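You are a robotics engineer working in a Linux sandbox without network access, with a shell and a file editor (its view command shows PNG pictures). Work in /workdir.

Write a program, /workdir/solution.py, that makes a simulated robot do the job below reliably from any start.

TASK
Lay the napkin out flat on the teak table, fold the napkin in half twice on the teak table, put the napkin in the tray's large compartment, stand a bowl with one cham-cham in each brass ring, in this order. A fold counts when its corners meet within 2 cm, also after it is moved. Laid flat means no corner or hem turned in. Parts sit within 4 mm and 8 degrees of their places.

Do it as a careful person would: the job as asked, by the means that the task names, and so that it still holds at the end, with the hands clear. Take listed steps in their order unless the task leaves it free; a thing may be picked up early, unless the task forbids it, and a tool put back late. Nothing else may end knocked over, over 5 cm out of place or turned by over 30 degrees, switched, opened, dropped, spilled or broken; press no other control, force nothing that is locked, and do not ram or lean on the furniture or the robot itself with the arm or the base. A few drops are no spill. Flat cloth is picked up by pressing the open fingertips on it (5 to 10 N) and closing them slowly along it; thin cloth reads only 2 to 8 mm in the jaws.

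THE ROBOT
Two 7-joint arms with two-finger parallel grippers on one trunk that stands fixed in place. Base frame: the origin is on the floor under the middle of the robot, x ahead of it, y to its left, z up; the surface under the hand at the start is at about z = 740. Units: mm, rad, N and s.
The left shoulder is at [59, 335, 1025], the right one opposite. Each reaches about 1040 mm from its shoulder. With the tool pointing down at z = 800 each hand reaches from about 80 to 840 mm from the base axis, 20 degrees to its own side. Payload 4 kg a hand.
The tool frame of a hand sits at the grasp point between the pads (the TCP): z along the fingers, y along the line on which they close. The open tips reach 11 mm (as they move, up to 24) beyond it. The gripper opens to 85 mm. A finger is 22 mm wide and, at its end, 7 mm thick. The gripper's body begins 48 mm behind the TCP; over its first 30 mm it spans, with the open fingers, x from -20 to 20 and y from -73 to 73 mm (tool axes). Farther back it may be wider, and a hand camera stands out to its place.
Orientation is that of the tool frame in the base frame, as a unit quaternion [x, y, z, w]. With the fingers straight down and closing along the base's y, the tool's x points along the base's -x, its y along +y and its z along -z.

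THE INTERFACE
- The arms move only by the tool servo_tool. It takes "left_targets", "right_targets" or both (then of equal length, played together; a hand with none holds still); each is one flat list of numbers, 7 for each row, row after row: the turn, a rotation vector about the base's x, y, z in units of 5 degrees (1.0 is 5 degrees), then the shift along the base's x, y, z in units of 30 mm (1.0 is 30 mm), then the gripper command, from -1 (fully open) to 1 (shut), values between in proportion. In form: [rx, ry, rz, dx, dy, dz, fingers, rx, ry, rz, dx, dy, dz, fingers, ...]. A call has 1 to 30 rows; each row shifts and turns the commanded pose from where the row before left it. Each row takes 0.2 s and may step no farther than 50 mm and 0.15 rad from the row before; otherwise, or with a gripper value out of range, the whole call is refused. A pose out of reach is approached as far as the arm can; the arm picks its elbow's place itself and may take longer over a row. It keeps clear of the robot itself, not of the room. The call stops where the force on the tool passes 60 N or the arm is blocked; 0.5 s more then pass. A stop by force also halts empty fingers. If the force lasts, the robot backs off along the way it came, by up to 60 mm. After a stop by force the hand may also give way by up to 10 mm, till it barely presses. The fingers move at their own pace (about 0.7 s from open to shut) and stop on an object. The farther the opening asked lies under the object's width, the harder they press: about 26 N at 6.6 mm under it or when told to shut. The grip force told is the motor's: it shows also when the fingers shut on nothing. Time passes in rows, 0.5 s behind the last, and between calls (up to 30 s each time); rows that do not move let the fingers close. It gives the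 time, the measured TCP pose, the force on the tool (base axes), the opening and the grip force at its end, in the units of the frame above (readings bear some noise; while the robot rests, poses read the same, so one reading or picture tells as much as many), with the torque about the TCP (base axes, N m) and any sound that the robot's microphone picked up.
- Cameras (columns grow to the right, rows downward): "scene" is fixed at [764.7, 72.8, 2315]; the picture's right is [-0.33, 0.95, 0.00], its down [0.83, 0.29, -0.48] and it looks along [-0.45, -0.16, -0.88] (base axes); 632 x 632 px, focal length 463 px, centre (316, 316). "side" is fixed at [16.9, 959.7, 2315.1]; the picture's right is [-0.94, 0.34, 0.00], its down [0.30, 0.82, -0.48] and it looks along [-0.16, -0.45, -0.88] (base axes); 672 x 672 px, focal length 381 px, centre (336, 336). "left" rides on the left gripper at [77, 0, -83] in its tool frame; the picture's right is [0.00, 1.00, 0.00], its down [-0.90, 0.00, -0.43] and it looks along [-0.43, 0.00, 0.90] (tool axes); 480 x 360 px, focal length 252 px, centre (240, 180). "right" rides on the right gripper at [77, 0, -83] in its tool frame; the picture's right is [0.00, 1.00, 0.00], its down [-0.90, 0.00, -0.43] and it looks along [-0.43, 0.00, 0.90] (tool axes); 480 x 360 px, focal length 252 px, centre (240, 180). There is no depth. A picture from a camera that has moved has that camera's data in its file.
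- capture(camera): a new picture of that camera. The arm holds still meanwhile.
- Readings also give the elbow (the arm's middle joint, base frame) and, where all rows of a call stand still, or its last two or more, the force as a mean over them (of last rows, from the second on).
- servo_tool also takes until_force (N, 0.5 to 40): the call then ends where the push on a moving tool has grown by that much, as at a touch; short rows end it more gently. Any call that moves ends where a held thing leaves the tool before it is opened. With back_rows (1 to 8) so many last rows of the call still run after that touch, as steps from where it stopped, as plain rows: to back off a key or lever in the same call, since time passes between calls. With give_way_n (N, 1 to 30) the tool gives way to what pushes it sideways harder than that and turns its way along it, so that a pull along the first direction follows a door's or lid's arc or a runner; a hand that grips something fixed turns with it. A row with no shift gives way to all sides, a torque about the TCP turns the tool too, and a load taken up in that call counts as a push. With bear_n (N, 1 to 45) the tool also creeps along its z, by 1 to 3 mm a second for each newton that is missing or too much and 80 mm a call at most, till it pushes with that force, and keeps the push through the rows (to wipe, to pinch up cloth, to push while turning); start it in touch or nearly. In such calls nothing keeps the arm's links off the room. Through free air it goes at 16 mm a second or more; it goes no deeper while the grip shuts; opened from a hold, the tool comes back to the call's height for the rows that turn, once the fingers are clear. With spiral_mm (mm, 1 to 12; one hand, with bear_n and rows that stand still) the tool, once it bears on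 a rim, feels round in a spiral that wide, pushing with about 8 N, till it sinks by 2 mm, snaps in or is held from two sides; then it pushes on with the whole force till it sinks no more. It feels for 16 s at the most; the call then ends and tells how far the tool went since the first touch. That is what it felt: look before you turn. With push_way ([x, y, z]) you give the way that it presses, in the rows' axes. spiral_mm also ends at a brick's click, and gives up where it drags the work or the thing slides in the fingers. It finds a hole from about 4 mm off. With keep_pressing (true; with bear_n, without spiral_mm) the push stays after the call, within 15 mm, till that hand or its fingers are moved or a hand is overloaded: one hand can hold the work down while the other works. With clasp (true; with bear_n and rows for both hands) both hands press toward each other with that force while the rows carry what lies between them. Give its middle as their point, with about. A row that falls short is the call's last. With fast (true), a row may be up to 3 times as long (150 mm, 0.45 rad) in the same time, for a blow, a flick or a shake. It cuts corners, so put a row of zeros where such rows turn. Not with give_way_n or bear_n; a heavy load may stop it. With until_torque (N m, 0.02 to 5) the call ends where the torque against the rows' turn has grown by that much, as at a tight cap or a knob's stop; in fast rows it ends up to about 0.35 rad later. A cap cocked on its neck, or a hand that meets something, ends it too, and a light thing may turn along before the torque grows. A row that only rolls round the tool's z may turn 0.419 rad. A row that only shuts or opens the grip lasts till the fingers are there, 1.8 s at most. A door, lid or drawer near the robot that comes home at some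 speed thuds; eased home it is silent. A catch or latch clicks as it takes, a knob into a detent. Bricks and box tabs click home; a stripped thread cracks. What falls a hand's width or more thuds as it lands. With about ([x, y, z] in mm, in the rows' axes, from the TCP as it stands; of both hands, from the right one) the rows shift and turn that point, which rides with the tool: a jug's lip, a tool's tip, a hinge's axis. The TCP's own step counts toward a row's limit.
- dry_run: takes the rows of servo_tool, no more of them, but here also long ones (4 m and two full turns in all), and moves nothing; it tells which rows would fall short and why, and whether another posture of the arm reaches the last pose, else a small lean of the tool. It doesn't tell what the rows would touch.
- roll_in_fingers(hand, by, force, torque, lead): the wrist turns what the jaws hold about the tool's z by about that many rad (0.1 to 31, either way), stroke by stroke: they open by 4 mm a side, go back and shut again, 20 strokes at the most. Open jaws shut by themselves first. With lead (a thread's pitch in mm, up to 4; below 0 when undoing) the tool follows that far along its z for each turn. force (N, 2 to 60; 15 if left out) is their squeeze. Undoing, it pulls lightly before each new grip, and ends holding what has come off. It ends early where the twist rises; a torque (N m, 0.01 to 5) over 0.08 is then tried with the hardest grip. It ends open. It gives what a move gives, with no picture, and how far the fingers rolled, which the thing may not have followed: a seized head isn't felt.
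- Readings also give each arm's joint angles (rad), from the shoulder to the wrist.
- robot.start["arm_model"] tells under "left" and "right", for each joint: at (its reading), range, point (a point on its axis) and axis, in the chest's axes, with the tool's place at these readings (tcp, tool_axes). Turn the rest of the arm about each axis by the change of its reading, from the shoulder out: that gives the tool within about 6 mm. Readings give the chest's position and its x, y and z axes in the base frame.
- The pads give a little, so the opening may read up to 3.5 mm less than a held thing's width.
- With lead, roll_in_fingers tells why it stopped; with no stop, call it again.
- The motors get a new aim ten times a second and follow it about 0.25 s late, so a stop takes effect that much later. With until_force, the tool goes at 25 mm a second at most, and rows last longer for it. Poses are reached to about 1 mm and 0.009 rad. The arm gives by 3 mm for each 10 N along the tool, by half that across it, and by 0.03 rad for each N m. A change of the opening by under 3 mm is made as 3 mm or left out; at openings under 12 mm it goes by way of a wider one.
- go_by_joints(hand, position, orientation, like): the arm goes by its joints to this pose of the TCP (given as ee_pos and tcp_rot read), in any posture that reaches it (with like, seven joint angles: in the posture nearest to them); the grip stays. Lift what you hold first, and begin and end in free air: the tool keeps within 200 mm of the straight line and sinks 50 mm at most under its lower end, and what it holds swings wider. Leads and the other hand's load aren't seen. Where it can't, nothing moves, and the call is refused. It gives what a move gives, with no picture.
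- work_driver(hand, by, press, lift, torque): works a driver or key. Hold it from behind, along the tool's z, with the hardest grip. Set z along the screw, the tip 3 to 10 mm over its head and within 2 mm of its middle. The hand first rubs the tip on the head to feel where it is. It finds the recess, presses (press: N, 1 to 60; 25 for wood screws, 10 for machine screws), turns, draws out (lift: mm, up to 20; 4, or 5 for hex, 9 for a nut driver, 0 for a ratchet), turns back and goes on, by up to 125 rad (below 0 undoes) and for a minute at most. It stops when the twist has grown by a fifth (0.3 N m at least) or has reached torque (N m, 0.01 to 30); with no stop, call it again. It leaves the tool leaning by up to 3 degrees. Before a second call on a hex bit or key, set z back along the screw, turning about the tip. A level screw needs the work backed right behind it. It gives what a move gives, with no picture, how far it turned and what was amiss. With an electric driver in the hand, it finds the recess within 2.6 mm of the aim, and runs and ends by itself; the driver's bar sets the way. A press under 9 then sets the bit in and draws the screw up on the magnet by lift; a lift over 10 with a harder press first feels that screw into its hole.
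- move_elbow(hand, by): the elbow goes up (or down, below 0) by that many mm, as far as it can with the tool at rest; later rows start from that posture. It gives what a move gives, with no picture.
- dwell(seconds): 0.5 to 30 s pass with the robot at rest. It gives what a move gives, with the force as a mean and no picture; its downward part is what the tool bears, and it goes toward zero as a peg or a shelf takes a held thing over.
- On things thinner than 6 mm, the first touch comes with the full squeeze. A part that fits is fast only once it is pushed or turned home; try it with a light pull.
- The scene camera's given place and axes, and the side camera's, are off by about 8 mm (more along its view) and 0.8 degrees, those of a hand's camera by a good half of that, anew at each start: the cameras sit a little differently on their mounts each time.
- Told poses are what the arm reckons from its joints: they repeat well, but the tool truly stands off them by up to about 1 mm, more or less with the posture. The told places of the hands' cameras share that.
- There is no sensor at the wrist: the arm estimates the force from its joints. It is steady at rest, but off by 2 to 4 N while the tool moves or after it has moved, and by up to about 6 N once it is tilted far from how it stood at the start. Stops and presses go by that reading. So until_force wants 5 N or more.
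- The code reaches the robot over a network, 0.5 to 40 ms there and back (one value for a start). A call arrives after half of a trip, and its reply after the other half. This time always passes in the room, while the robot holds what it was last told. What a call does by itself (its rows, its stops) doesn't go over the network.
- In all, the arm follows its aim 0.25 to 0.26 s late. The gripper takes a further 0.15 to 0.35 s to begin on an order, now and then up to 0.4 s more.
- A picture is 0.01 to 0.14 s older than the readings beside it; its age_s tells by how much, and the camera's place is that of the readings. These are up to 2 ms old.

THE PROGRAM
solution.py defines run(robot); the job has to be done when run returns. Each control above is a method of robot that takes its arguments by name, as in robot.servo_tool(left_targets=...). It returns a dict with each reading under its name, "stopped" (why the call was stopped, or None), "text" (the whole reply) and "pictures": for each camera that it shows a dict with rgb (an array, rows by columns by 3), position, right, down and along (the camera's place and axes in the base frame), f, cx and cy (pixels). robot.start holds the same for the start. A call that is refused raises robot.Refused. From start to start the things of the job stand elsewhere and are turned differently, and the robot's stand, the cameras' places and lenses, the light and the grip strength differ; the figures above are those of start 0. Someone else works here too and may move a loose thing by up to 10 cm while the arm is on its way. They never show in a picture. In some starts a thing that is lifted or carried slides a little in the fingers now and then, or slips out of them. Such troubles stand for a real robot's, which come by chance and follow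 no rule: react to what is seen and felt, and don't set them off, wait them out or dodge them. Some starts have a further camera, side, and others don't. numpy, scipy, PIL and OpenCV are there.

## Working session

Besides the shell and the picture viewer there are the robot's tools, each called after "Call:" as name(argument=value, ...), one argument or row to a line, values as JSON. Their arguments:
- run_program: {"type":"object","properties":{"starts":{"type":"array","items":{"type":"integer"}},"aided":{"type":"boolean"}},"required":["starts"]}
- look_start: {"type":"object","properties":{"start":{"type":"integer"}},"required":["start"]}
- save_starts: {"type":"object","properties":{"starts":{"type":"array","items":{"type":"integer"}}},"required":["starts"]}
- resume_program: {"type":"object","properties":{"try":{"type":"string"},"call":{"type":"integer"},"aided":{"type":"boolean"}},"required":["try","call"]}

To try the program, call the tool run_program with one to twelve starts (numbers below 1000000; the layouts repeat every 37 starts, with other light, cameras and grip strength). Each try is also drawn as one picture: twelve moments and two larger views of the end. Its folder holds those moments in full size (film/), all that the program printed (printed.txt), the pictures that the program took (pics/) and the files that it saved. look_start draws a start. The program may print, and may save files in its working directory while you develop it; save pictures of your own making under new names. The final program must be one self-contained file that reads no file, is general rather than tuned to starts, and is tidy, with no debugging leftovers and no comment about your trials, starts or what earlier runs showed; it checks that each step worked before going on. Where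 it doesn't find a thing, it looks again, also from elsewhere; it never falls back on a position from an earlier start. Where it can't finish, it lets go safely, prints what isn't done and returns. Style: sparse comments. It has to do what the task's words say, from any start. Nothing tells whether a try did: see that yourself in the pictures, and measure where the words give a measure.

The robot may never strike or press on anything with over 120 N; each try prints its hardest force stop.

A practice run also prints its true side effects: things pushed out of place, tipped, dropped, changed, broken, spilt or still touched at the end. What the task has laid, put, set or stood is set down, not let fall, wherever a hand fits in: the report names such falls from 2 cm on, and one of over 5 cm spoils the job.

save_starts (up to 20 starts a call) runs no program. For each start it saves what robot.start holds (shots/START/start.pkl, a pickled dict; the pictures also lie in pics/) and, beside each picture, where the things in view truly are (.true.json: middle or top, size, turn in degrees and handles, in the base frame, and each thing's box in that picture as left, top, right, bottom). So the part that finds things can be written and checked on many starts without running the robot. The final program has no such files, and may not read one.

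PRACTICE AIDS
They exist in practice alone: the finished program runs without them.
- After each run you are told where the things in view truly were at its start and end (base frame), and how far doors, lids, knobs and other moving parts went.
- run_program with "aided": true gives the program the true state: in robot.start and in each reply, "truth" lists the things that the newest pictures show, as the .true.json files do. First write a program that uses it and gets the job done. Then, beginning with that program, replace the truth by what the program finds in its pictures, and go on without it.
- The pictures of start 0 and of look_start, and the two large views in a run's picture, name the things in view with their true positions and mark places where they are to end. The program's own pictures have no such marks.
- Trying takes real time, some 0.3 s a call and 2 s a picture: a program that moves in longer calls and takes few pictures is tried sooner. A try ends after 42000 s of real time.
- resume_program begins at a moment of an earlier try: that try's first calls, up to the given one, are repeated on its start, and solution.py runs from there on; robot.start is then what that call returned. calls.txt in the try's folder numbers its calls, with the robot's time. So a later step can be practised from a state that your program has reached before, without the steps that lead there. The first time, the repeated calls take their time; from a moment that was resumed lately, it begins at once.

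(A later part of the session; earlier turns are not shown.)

```bash
cd /workdir && cat dev/mk.sh && wc -l dev/p1.py dev/p2.py dev/p3.py dev/p4.py dev/tail.py dev/x29.py
```

```text
#!/bin/bash
cd /workdir; cat dev/p1.py dev/p2.py dev/p3.py dev/p4.py dev/tail.py "$@" > solution.py; python3 -m py_compile solution.py && wc -l solution.py
  421 dev/p1.py
  186 dev/p2.py
  365 dev/p3.py
  517 dev/p4.py
   67 dev/tail.py
   34 dev/x29.py
 1590 total
```

```bash
cd /workdir && cat dev/p4.py
```

```text
# ---------------------------------------------------------------- the napkin

def raised(poses, by, width=None, **pace):
    return dict({hand: changed(p, z=p[2] + by, width=width) for hand, p in poses.items()}, **pace)


def upright(hand, p):
    """The pose, leaning only so that both fingertips stay equally high, with their lowest edge at its height."""
    p = leaned(hand, p, way(p[3]), 2 * max(0, int(20 - norm(p[4:6]) / 2)))
    return changed(p, z=p[2] + FINGER / 2 * abs(tool_frame(p)[1].as_matrix()[2, 0]))


def first_possible(plan, options):
    for option in options[:-1]:
        with contextlib.suppress(Trouble):
            return plan(*option)
    return plan(*options[-1])


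class Hold:
    """The hands that hold the napkin, moved as one."""

    def __init__(self, grips, may_lean=None):
        self.centre, self.may_lean = np.mean([p[:2] for p in grips.values()], 0), may_lean
        self.grips = {hand: changed(p, -self.centre) for hand, p in grips.items()}

    def but(self, wider=0.0, turn=0.0, splay=0.0):
        """The same hold, with the hands farther apart, turned, or leaning toward their own sides."""
        spin = np.array([way(turn), way(turn + 90)])
        return Hold({hand: pose((p[:2] + wider * unit(p[:2])) @ spin, 0, p[3] + turn, 0, p[4:6] @ spin - (0, SIDE[hand] * splay))
                     for hand, p in self.grips.items()}, self.may_lean)

    def at(self, xy, height, width=0, step=30):
        leg = {'step': step}
        for hand, p in self.grips.items():
            p = changed(p, xy, CLOTH + height, width)
            p[3] = nearest(yaws(hand, p, p[3], 5), p[3])
            leg[hand] = leaned(hand, p, self.may_lean)
            leg[hand][2] += FINGER / 2 * np.sin(np.radians(norm(leg[hand][4:6]))) + width / 2 * abs(tool_frame(leg[hand])[1].as_matrix()[2, 1])
            if height < 10:
                with contextlib.suppress(Trouble):
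                    leg[hand] = upright(hand, p)
        return leg

    def laying(self, end, ahead, hanging, brush, low):
        """Legs that brush the hanging edge along the table, so that it trails, and lay the rest after it."""
        curve = ((0.85, hanging - 20), (0.62, 0.72 * hanging), (0.42, 0.54 * hanging), (0.26, 0.33 * hanging), (0.15, 0.15 * hanging))
        return [self.at(end - (0.85 * hanging + 15 + brush) * ahead, hanging + 14),
                *(self.at(end - (left * hanging + 15) * ahead, height, step=22) for left, height in curve),
                self.at(end - 15 * ahead, low, step=14), self.at(end, low, step=9)]

    def tipping(self, end, ahead):
        """Legs that let a crease go and tip it over."""
        return [dict(self.at(end + 12 * ahead, 13, 24), rows=2), {}, {}, self.at(end + 43 * ahead, 14, 24, step=12),
                self.at(end + 43 * ahead, 60, 24)]

    def releasing(self, end, ahead, drag):
        """Legs that set the pinches down, draw the corners out of them, and slide on until the cloth behind is smooth."""
        wide = self.but(wider=26)
        return [self.at(end, -1.5, step=7), {}, *(self.but(wider=width / 2).at(end, -1.5, width) for width in range(7, 43, 7)), {}, {},
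                wide.at(end, -1.5, 42, step=4), wide.at(end + drag * ahead, -1.5, 42, step=8), {}, wide.at(end + drag * ahead, 60, 42)]


def by_corners(half, hands=HANDS):
    return Hold({hand: pose((0, half * SIDE[hand]), 0, 180 * SIDE[hand], 0) for hand in hands})


class Folder:
    """Spreads, folds and stows the napkin."""

    def __init__(self, scene, server):
        self.scene, self.arms, self.server = scene, scene.arms, server
        self.pushed, self.pulls, self.straight, self.misses, self.tosses = 0.0, 0, 0, 0, 0
        self.folded, self.crease = False, way(180)

    @property
    def front(self):
        """Where the near hem of the flat napkin is to lie."""
        return max(self.scene.table[0, 0] + 35, min(300, self.scene.table[1, 0] - 470))

    def room(self, centre, radius):
        """How wide a lane a dish leaves for the napkin beside the tray."""
        beside = self.front - 40 - radius < centre[0] < self.front + NAPKIN + 60 + radius
        return centre[1] - radius - self.scene.tray[1, 1] if beside else np.inf

    @property
    def lane(self):
        return self.scene.tray[1, 1] + min(LANE + 25, *(self.room(*dish) for dish in self.scene.dishes())) / 2

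    @property
    def middle(self):
        return np.array([self.front + NAPKIN / 2, self.lane])

    @property
    def folding_hand(self):
        return nearer_hand(self.scene.tray[1] + (0, 80))

    @property
    def crease_place(self):
        """Where the first crease is to lie: far enough from the shoulder for a leaning hand to take it."""
        sideways = self.lane - SHOULDER[self.folding_hand][1]
        return np.array([max(self.front + 50, 298 + np.sqrt(max(272 ** 2 - sideways ** 2, 0))), self.lane])

    @property
    def compartment(self):
        low, high = self.scene.tray
        return np.array([high[0] - (high[1] - low[1]) / 2, (low[1] + high[1]) / 2])

    @property
    def rim(self):
        """The middle of the large compartment's rim on the lane's side."""
        return np.array([self.compartment[0], self.scene.tray[1, 1]])

    def clear_lane(self):
        """Tells whether anything had to be moved."""
        scene, moved = self.scene, False
        for index, bowl in enumerate(scene.bowls):
            if self.room(bowl, BOWL_RADIUS) < LANE - 12:
                hand = nearer_hand(bowl + (0, 200))
                spot = scene.free_spot(bowl, [hand], bowl, scene.tray[1, 1] + LANE + 15 + BOWL_RADIUS)
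                self.server.move_bowl(hand, index, spot)
                moved = True
        by = min(LANE - self.room(scene.plate, PLATE_RADIUS), 40 - self.pushed)
        if by > 12:
            self.server.push_plate(by)
            self.pushed, moved = self.pushed + by, True
        return moved

    def grip(self, hand, spot, yaw, width, lean=(0, 0)):
        """A pose with both fingertips on the cloth, clear of the dishes and the tray's walls."""
        tips = [spot + side * (width / 2 + 4) * way(yaw + 90) for side in (1, -1)]
        if not all(self.scene.free(tip, 11) for tip in tips) or not any(abs(turn - yaw) < 1 for turn in yaws(hand, spot, yaw, 360)):
            raise Trouble('the fingers have no room')
        p = pose(spot, CLOTH + self.scene.floor(spot) - TABLE, yaw, width, lean)
        if width:
            return upright(hand, p)
        p = leaned(hand, p, most=30)
        return changed(p, z=p[2] + FINGER / 2 * np.sin(np.radians(norm(p[4:6]))))

    def hover(self, grips):
        self.arms.travel({hand: leaned(hand, changed(grip, z=CLEAR)) for hand, grip in grips.items()})

    def centred(self, hand, grip):
        """The grip, shifted so that the stripe below the hand runs midway between the fingers."""
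        plan = Plan([self.arms.look(hand, past_fingers=True)], CLOTH, grip, 40, 0.5)
        return changed(grip, plan.stripe(grip[:2], way(grip[3] + 90)) - grip[:2])

    def press(self, grips, force):
        """Sets the fingertips on the cloth; gives the poses at which they bear with this force."""
        arms = self.arms
        pressed = {hand: changed(grip, z=grip[2] - 0.33 * force) for hand, grip in grips.items()}
        arms.move(raised(pressed, 28), rest=2)
        unloaded = {hand: arms.force(hand)[2] for hand in grips}
        arms.move(raised(pressed, 6, step=12), pressed, rest=2)
        for hand in grips:
            missing = force - (arms.force(hand)[2] - unloaded[hand])
            pressed[hand] = changed(pressed[hand], z=pressed[hand][2] - np.clip(0.3 * missing, -4, 2) * (abs(missing) > 2))
        return pressed

    def pinch(self, grips, still=None, least=1.0):
        """Presses the open fingertips on the cloth and closes them along it. Still tells on which side a tip stays put."""
        arms, pressed = self.arms, self.press(grips, PRESS)
        opening = max(grip[6] for grip in grips.values())
        legs = [{hand: changed(p, done * opening / 2 * still[hand] if still else 0, width=(1 - done) * opening)
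                 for hand, p in pressed.items()} for done in np.linspace(0, 1, int(opening / 6.5) + 1)]
        arms.move(*legs, rest=2)
        for eased in (0, 1, 2):
            if max(arms.width(hand) for hand in grips) > 3.2:
                arms.move(raised(legs[-1], eased), rest=2)
        with contextlib.suppress(Trouble):
            arms.move(raised(legs[-1], 8, step=8), rest=1)
        self.check_hold(grips, least)
        arms.move(raised(legs[-1], 25, step=9))

    def check_hold(self, hands, least=1.0):
        if min(map(self.arms.width, hands)) < least:
            raise Trouble('the fingers do not hold the cloth')

    def hems(self, cloth):
        """Pairs of tips for the two hands, those most like the ends of the near hem first. With each goes 1, or -1 for a far hem."""
        pairs = []
        for (first, second), near in itertools.product(itertools.permutations(cloth.corners, 2), (1, -1)):
            chord, arc = first.place - second.place, near * (second.index - first.index) % len(cloth.outline)
            if 110 < norm(chord) < NAPKIN + 25 and chord[1] > 0.2 * norm(chord) and arc < 0.55 * len(cloth.outline):
                cost = abs(arc - NAPKIN) / 150 + 0.8 * (1 - unit(chord)[1]) + 0.001 * (first.place + second.place)[0] - 0.25 * near
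                pairs.append((cost - first.likeness - second.likeness, {'left': first, 'right': second}, near))
        return [pair[1:] for pair in sorted(pairs, key=lambda pair: pair[0])]

    def corner_grip(self, hand, tip, yaw, near=1):
        """A pinch that closes along the hem from this tip toward the other hand."""
        side = heading(tip.inward) + 45 * SIDE[hand] * near
        spot = tip.place + 14 * way(side) + FIRST_STRIPE * way(side - 90 * SIDE[hand] * near)
        return self.grip(hand, spot + np.clip(0.4 * (70 - tip.angle), 0, 14) * tip.inward, yaw, PINCH)

    def corner_grips(self, tips, near=1):
        """Pinches for two tips, or None where the hands cannot make them."""
        square = heading(tips['left'].place - tips['right'].place) - 90
        askew = {hand: wrapped(heading(near * tip.inward) + 45 * SIDE[hand] * near - square) for hand, tip in tips.items()}
        for most in (40, 25):
            with contextlib.suppress(Trouble):
                grips = {hand: self.corner_grip(hand, tip, square + np.clip(askew[hand], -most, most) + 180 * SIDE[hand], near)
                         for hand, tip in tips.items()}
                if (max(map(abs, askew.values())) < most + 20 and gap_between(*grips.values()) > 30
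                        and max(map(foremost, grips.values())) < self.arms.wall):
                    return grips

    def pinch_corners(self, grips):
        self.hover(grips)
        self.pinch(grips, {hand: way(grip[3] + 90 * SIDE[hand]) for hand, grip in grips.items()})

    def pulling(self, tips):
        """Where shut fingers start and end that slide two tips apart, or None where the hands cannot do it."""
        scene, starts, ends = self.scene, {}, {}
        along = unit(unit(tips['left'].place - tips['right'].place) + (0, 0.5))
        half = (NAPKIN / 2 - 12) * along
        middle = (tips['left'].place + tips['right'].place) / 2 + 12 * left_of(along)
        middle = np.array([np.clip(middle[0], scene.table[0, 0] + 40 + abs(half[0]), self.front + 220),
                           np.clip(middle[1], self.lane - 145 + half[1], self.lane + 145 - half[1])])
        with contextlib.suppress(Trouble):
            for hand, tip in tips.items():
                spots = [tip.place + depth * tip.inward for depth in (14, 24, 34, 44)]
                spot = next((spot for spot in spots if scene.free(spot, 16)), spots[0])
                turn = wrapped(heading(along) - 90 - 45 * SIDE[hand] - heading(tip.inward))
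                end = middle + SIDE[hand] * half + spot - spots[0]
                yaw = nearest(yaws(hand, end, heading(tip.inward) + turn + 90, 180), 210 * SIDE[hand])
                starts[hand] = self.grip(hand, spot, nearest(yaws(hand, spot, yaw - turn, 5), yaw - turn), 0)
                ends[hand] = self.grip(hand, end, yaw, 0)
            if gap_between(*starts.values()) > 8:
                return starts, ends

    def pull_apart(self, starts, ends):
        self.hover(starts)
        pressed = self.press(starts, 6)
        ends = {hand: changed(ends[hand], z=ends[hand][2] + pressed[hand][2] - starts[hand][2]) for hand in HANDS}
        self.arms.move(pressed, dict(ends, step=9), {}, raised(ends, 30, step=15))

    def stretch(self, half, xy, height):
        """Takes the hands apart until the cloth between them is just taut."""
        pulls = []
        while half < NAPKIN / 2 - 8:
            half += 4
            self.arms.move(by_corners(half).at(xy, height))
            self.check_hold(HANDS)
            pulls.append((self.arms.force('right')[1] - self.arms.force('left')[1]) / 2)
            tension = pulls[-1] - min(2.2, np.median(pulls[:-1] or [2.2]))
            if tension > 2.3:
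                return by_corners(half + (0.6 - tension) / 1.2)
        return by_corners(half)

    def spreading(self, hold, turn, ahead, brush):
        """Legs that turn the hanging napkin and lay it out with its held hem leading."""
        end = self.middle + (NAPKIN / 2 - 34) * ahead
        start = end - (0.85 * HANGING + 15 + brush) * ahead
        if start[0] > self.arms.wall - 120:
            raise Trouble('the wall is too near')
        turned = [hold.but(turn=done * turn, splay=done * 14 * bool(turn)) for done in (0.33, 0.67, 1)]
        legs = [hold.at(self.middle + (k + 1) / 3 * (start - self.middle), NAPKIN + 10, step=22) for k, hold in enumerate(turned)]
        return [*legs, {'rows': 3}, *turned[-1].laying(end, ahead, HANGING, brush, 4), *turned[-1].releasing(end, ahead, 20)]

    def scraping(self, hold, hand):
        """Legs that draw the corner below this hand out over the tray's rim, which catches it where it is turned under."""
        rim = self.scene.tray[1] - (156 + 22 * SIDE[hand], 0)
        turned = [hold.but(turn=-90 * done, splay=14 * done) for done in (0.33, 0.67, 1)]
        swing = [hold.at(self.middle + (k + 1) / 3 * (rim - (0, 115) - self.middle), NAPKIN + 10, step=22) for k, hold in enumerate(turned)]
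        stroke = [turned[-1].at(rim + (0, ahead), HANGING - lower, step=20) for ahead, lower in ((-115, -14), (-40, 20), (50, 70), (200, 70))]
        return [*swing, *stroke, *(hold.at(self.middle, NAPKIN + 10, step=22) for hold in (*turned[::-1], hold))]

    def spread(self, grips, turn, near=1, tucked=None):
        """Hangs the napkin up by two tips and lays it out. Turned, it lies with a side hem toward the robot."""
        self.pinch_corners(grips)
        left, right = (self.arms.pose[hand][:2] for hand in HANDS)
        half, self.scene.napkin = np.clip(norm(left - right) / 2 - 6, 72, 93), self.middle
        self.arms.move(by_corners(half).at((0.35 * (left + right)[0] + 0.3 * self.middle[0], self.lane), 150),
                       by_corners(half).at(self.middle, NAPKIN + 20, step=36))
        hold = self.stretch(half, self.middle, NAPKIN + 20)
        if tucked:
            with contextlib.suppress(Trouble):
                self.arms.move(*self.scraping(hold, tucked))
        ways = [(hold, side, -near * way(side), brush) for side in (turn, -turn) for brush in (170, 130, 90, 60)
                if brush <= {0: 170, -90: 130, 90: 90}[near * side]]
        self.arms.move(*first_possible(self.spreading, ways))

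    def toss(self, cloth):
        """Takes the napkin by its best tip and draws it out, so that it lies in a new way."""
        options = []
        for tip, hand in itertools.product(cloth.corners, HANDS):
            for yaw in yaws(hand, tip.place, heading(tip.inward) + 225 * SIDE[hand], 360):
                with contextlib.suppress(Trouble):
                    options.append((abs(abs(yaw) - 180) / 900 - tip.likeness - tip.pattern, {hand: self.corner_grip(hand, tip, yaw)}))
        options = [grips for _, grips in sorted(options, key=lambda option: option[0])]
        for hand, yaw in itertools.product(HANDS, (180, 90)):
            with contextlib.suppress(Trouble):
                options.append({hand: self.grip(hand, cloth.centre, yaw * SIDE[hand], PINCH)})
        if not options:
            raise Trouble('the napkin offers no place to pinch')
        grips = options[self.misses % len(options)]
        self.pinch_corners(grips)
        self.draw_out(*grips)

    def draw_out(self, hand):
        """Drags the napkin aslant by one tip, so that a hem from it trails toward the other hand."""
        hold, ahead = by_corners(0, [hand]), way(180 - 38 * SIDE[hand])
        end = np.array([self.front + 40, self.lane + 105 * SIDE[hand]])
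        self.scene.napkin = self.middle + (50, 0)
        self.arms.move({OTHER[hand]: aside(OTHER[hand]), hand: leaned(hand, changed(self.arms.pose[hand], z=CLOTH + 250))})
        self.arms.move(*first_possible(hold.laying, [(end, ahead, hanging, 60, 4) for hanging in (330, 250, 170)]), *hold.releasing(end, ahead, 10))

    def let_go(self):
        """Lays down cloth that is still held up."""
        arms = self.arms
        hands = [hand for hand, p in arms.pose.items() if p[6] < 1 and arms.width(hand) > 0.6 and p[2] > CLOTH + 40]
        if len(hands) == 1:
            self.draw_out(*hands)
        elif hands:
            self.scene.napkin = self.middle
            hold = Hold(arms.pose)
            arms.move(hold.at(self.middle + (80, 0), arms.pose['left'][2] - CLOTH), hold.at(self.middle - (100, 0), 14))

    def open_up(self, cloth):
        """Takes one step toward a flat napkin. A hem hangs straight below a true corner, and the next hang is by that hem."""
        stacked = self.folded and cloth.area < 0.33 * NAPKIN ** 2 and cloth.length() < 270
        for tips, near in self.hems(cloth)[self.misses:6] if self.misses < 3 and not stacked else ():
            grips, pull = self.corner_grips(tips, near), near > 0 and self.pulling(tips)
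            chord = norm(tips['left'].place - tips['right'].place)
            heaped = cloth.area < 0.5 * NAPKIN ** 2 and chord < 280 and not self.folded
            if pull and self.pulls < (heaped if grips else 2 - self.folded):
                self.pulls += 1
                return self.pull_apart(*pull)
            if grips:
                clean = all(tip.clean for tip in tips.values()) or chord > 296 and min(tip.square for tip in tips.values()) > 0.65
                clean &= near > 0
                if clean and cloth.tucked() and self.straight < 3:
                    self.pulls, self.straight = 0, self.straight + 1
                    return self.spread(grips, 0, near, cloth.tucked())
                self.pulls, self.straight = 0, self.straight + 1 if clean and self.straight < 2 else 0
                return self.spread(grips, 0 if self.straight else 90 * SIDE[max(HANDS, key=lambda hand: tips[hand].likeness)], near)
        self.pulls = 0
        self.toss(cloth)

    def attempt(self, step, cloth):
        """Takes a step, recovers if need be, and looks at what came of it."""
        try:
            step(cloth)
            self.misses = 0
        except Trouble as trouble:
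            self.misses += 1
            recover(self, trouble)
        return self.scene.look_at_napkin()

    def lay_flat(self):
        self.scene.survey()
        cloth = self.scene.look_at_napkin(None if self.clear_lane() else self.scene.shots[-2:])
        for _ in range(16):
            off = cloth.centre - self.middle
            if cloth.lies_flat() and off[0] < 50 and abs(off[1]) < 40 and abs(cloth.skew()) < 20 and self.misses < 3:
                return cloth
            cloth = self.attempt(self.open_up, cloth)
            if self.clear_lane():
                cloth = self.scene.look_at_napkin()
        raise Trouble('the napkin does not lie flat')

    def fold(self, grips, moves, centre, least=1.0):
        self.pinch(grips, least=least)
        self.folded, self.scene.napkin = True, centre
        for legs in moves:
            self.arms.move(*legs)

    def halving(self, hold, turn, brush):
        """Legs that lift the napkin by its middle, so that the halves hang together, and lay them down toward the robot."""
        lift, hold = hold.at(hold.centre, HALF_HANGING + 28, step=20), hold.but(turn=turn)
        start, *legs = hold.laying(self.crease_place, way(180), HALF_HANGING, brush, 13)
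        if max(foremost(start[hand]) for hand in HANDS) > self.arms.wall - 5:
            raise Trouble('the wall is too near')
        return ([lift, dict(raised({hand: start[hand] for hand in HANDS}, 14), step=20), {'rows': 4}, start, *legs],
                hold.tipping(self.crease_place, way(180)))

    def fold_first(self, cloth):
        near_right, far_right, far_left, near_left = cloth.quadrangle()
        along = unit(far_right + far_left - near_right - near_left)
        middles = {'left': (near_left + far_left) / 2, 'right': (near_right + far_right) / 2}
        grips = {}
        for hand, side in SIDE.items():
            yaw = heading(along) + 90 * side
            grips[hand] = self.grip(hand, middles[hand] - 15 * way(yaw), yaw, PINCH)
        self.hover(grips)
        grips = {hand: self.centred(hand, grip) for hand, grip in grips.items()}
        moves = first_possible(self.halving, [(Hold(grips), -heading(along), brush) for brush in (110, 90, 70, 50, 30)])
        self.fold(grips, moves, self.crease_place + (50, 0))

    def quartering(self, cloth, hand, lean):
        """The pinch at the napkin's centre, and legs that tip it so that all corners hang straight below, and lay it out.

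        On the way the tray's rim combs the lowest layer smooth.
        """
        near_right, far_right, far_left, near_left = cloth.quadrangle()
        out = left_of(unit(near_right + far_right - far_left - near_left))
        spot = (near_right + near_left) / 2 + (9 + 6 * self.misses + FINGER / 2 * np.cos(np.radians(lean))) * out
        grip = self.grip(hand, spot, heading(out) + 180 * SIDE[hand], PINCH, lean * out)
        hold = Hold({hand: pose(spot + 60 * out, 0, grip[3], 0, grip[4:6] - 42 * out)})
        lift, hold = hold.at(hold.centre, QUARTER_HANGING + 28, step=20), hold.but(turn=-heading(out))
        path = ((-150, 195, 22), (-90, 150, 22), (-30, 105, 22), (30, 62, 20), (80, 36, 16), (232, 28, 16), (245, 13, 14), (260, 13, 9))
        return grip, ([lift, hold.at(self.rim - (0, 180), QUARTER_HANGING + 32, step=20), {'rows': 4}],
                      [hold.at(self.rim + (0, ahead), height, step=step) for ahead, height, step in path],
                      hold.tipping(self.rim + (0, path[-1][0]), way(90)))

    def fold_second(self, cloth):
        hand = self.folding_hand
        grip, moves = first_possible(self.quartering, [(cloth, hand, lean) for lean in (45, 42, 39, 36, 33, 28)])
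        self.hover({hand: grip})
        self.crease = way(-45)
        self.fold({hand: self.centred(hand, grip)}, moves, self.rim + (0, 155), least=1.45)

    def smooth(self, cloth):
        """Wipes the top layer from the crease toward its free corner, with a touch that is barely felt at first."""
        corners, self.crease = cloth.square(self.crease)
        crease = self.crease
        across, stroke = HANDED * left_of(crease), 26 if inside(self.scene.tray, cloth.centre) else 42
        spot = corners[1] - 38 * crease + 80 * across
        hand = min(HANDS, key=lambda hand: norm(spot - SHOULDER[hand][:2]))
        start = self.grip(hand, spot, nearest(yaws(hand, spot, heading(across), 180), 180 * SIDE[hand]), 0, -12 * across)
        end = changed(start, stroke * across, z=start[2] + 0.8)
        self.hover({hand: start})
        self.arms.move(raised({hand: start}, 30), rest=2)
        self.arms.move(raised({hand: start}, 3, step=10), {}, {hand: end, 'step': 5}, raised({hand: end}, 30, step=15))

    def align(self, cloth):
        """Turns and slides the folded napkin under two fingertips, until its second crease faces the compartment."""
        corners, crease = cloth.square(self.crease)
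        spot, end = corners.mean(0), self.rim + (0, 125)
        turn = wrapped(90 - 90 * HANDED - heading(crease))
        hand = min(HANDS, key=lambda hand: max(norm(place - SHOULDER[hand][:2]) for place in (spot, end)))
        yaw = nearest(yaws(hand, spot, heading(crease) + 45 * HANDED, 90), 160 * SIDE[hand] - turn / 2)
        start, stop = self.grip(hand, spot, yaw, 70), self.grip(hand, end, yaw + turn, 70)
        self.hover({hand: start})
        pressed = self.press({hand: start}, 5)[hand]
        path = [self.grip(hand, spot + done * (end - spot), yaw + done * turn, 70) for done in np.linspace(0, 1, 9)]
        self.scene.napkin, self.crease = end, way(heading(crease) + turn)
        self.arms.move(*({hand: changed(p, z=p[2] + pressed[2] - start[2]), 'step': 10} for p in path), rest=1)
        with contextlib.suppress(Trouble):
            self.arms.move(raised({hand: stop}, 30, step=15))

    def stow(self, cloth, off=-8):
        """Scoops up the second crease and draws the napkin over the rim into the large compartment."""
        corners = cloth.square(self.crease)[0]
        crease = unit(corners[1] - corners[0])
        across = HANDED * left_of(crease)
        spot, end = corners[:2].mean(0) + off * crease + 12 * across, self.compartment + (off * HANDED, -66)
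        hand = min(HANDS, key=lambda hand: max(norm(place - SHOULDER[hand][:2]) for place in (spot, end)))
        grips = {hand: self.grip(hand, spot, heading(across) - 90 + 180 * SIDE[hand], 40) + (0, 0, 0.5, 0, *(7 * across), 0)}
        self.hover(grips)
        self.pinch(grips, {hand: across})
        hold, self.scene.napkin, self.crease = by_corners(0, [hand]), self.compartment, HANDED * way(0)
        self.arms.move(hold.at((end[0], self.scene.tray[1, 1]), 42, step=12), hold.at(end + (0, 40), 36, step=16), hold.at(end, 14, step=10))
        self.arms.move(dict(hold.at(end - (0, 10), 14, 24), rows=2), {}, {}, hold.at(end - (0, 20), 22, 24, step=8),
                       hold.at(end - (0, 34), 28, 24, step=8), hold.at(end - (0, 34), 70, 24))

    def stowed(self, cloth):
        return cloth.quartered() and abs(cloth.outline - self.compartment).max() < 108

    def advance(self, step, cloth, before, after):
        """Repeats a step for as long as it leaves the napkin as it was."""
        for _ in range(3):
            cloth = self.attempt(step, cloth)
            if after(cloth):
                return cloth
            if not before(cloth):
                break
        raise Trouble('the napkin does not lie as it should')

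    def tidy(self, cloth):
        """Smooths the top layer until it reaches the corners below."""
        for done in range(4):
            if cloth.shortfall(self.crease) < 7 + done or not cloth.quartered():
                break
            cloth = self.attempt(self.smooth, cloth)
        return cloth

    def fold_and_stow(self):
        cloth = self.advance(self.fold_first, self.lay_flat(), Cloth.lies_flat, Cloth.halved)
        cloth = self.advance(self.fold_second, cloth, Cloth.halved, Cloth.quartered)
        cloth = self.tidy(self.attempt(self.align, cloth))
        cloth = self.advance(self.stow, cloth, lambda cloth: cloth.quartered() and not inside(self.scene.tray, cloth.centre), self.stowed)
        self.tidy(cloth)


def recover(folder, trouble):
    """Sets down what the hands hold and opens them."""
    print('Trying again:', trouble)
    arms = folder.arms
    for step in (folder.server.put_back, folder.let_go):
        with contextlib.suppress(Trouble):
            step()
    for hand in HANDS:
        with contextlib.suppress(Trouble):
            p = arms.pose[hand]
            if p[6] < OPEN:
                arms.move({hand: changed(p, z=p[2] + 3, width=min(OPEN, max(p[6], arms.width(hand) + 12, 34))), 'rows': 2}, rest=2)


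def run(robot):
    scene = Scene(Arms(robot))
    server = Server(scene)
    folder = Folder(scene, server)
    for job, tries, name in ((folder.fold_and_stow, TRIES, 'the napkin is not folded twice and in the tray'),
                             (server.serve, 8, 'the bowls are not in the rings with a cham-cham each')):
        for _ in range(tries):
            try:
                job()
                break
            except Trouble as trouble:
                recover(folder, trouble)
        else:
            print('Not done:', name)
    with contextlib.suppress(Trouble):
        scene.arms.travel({})
```

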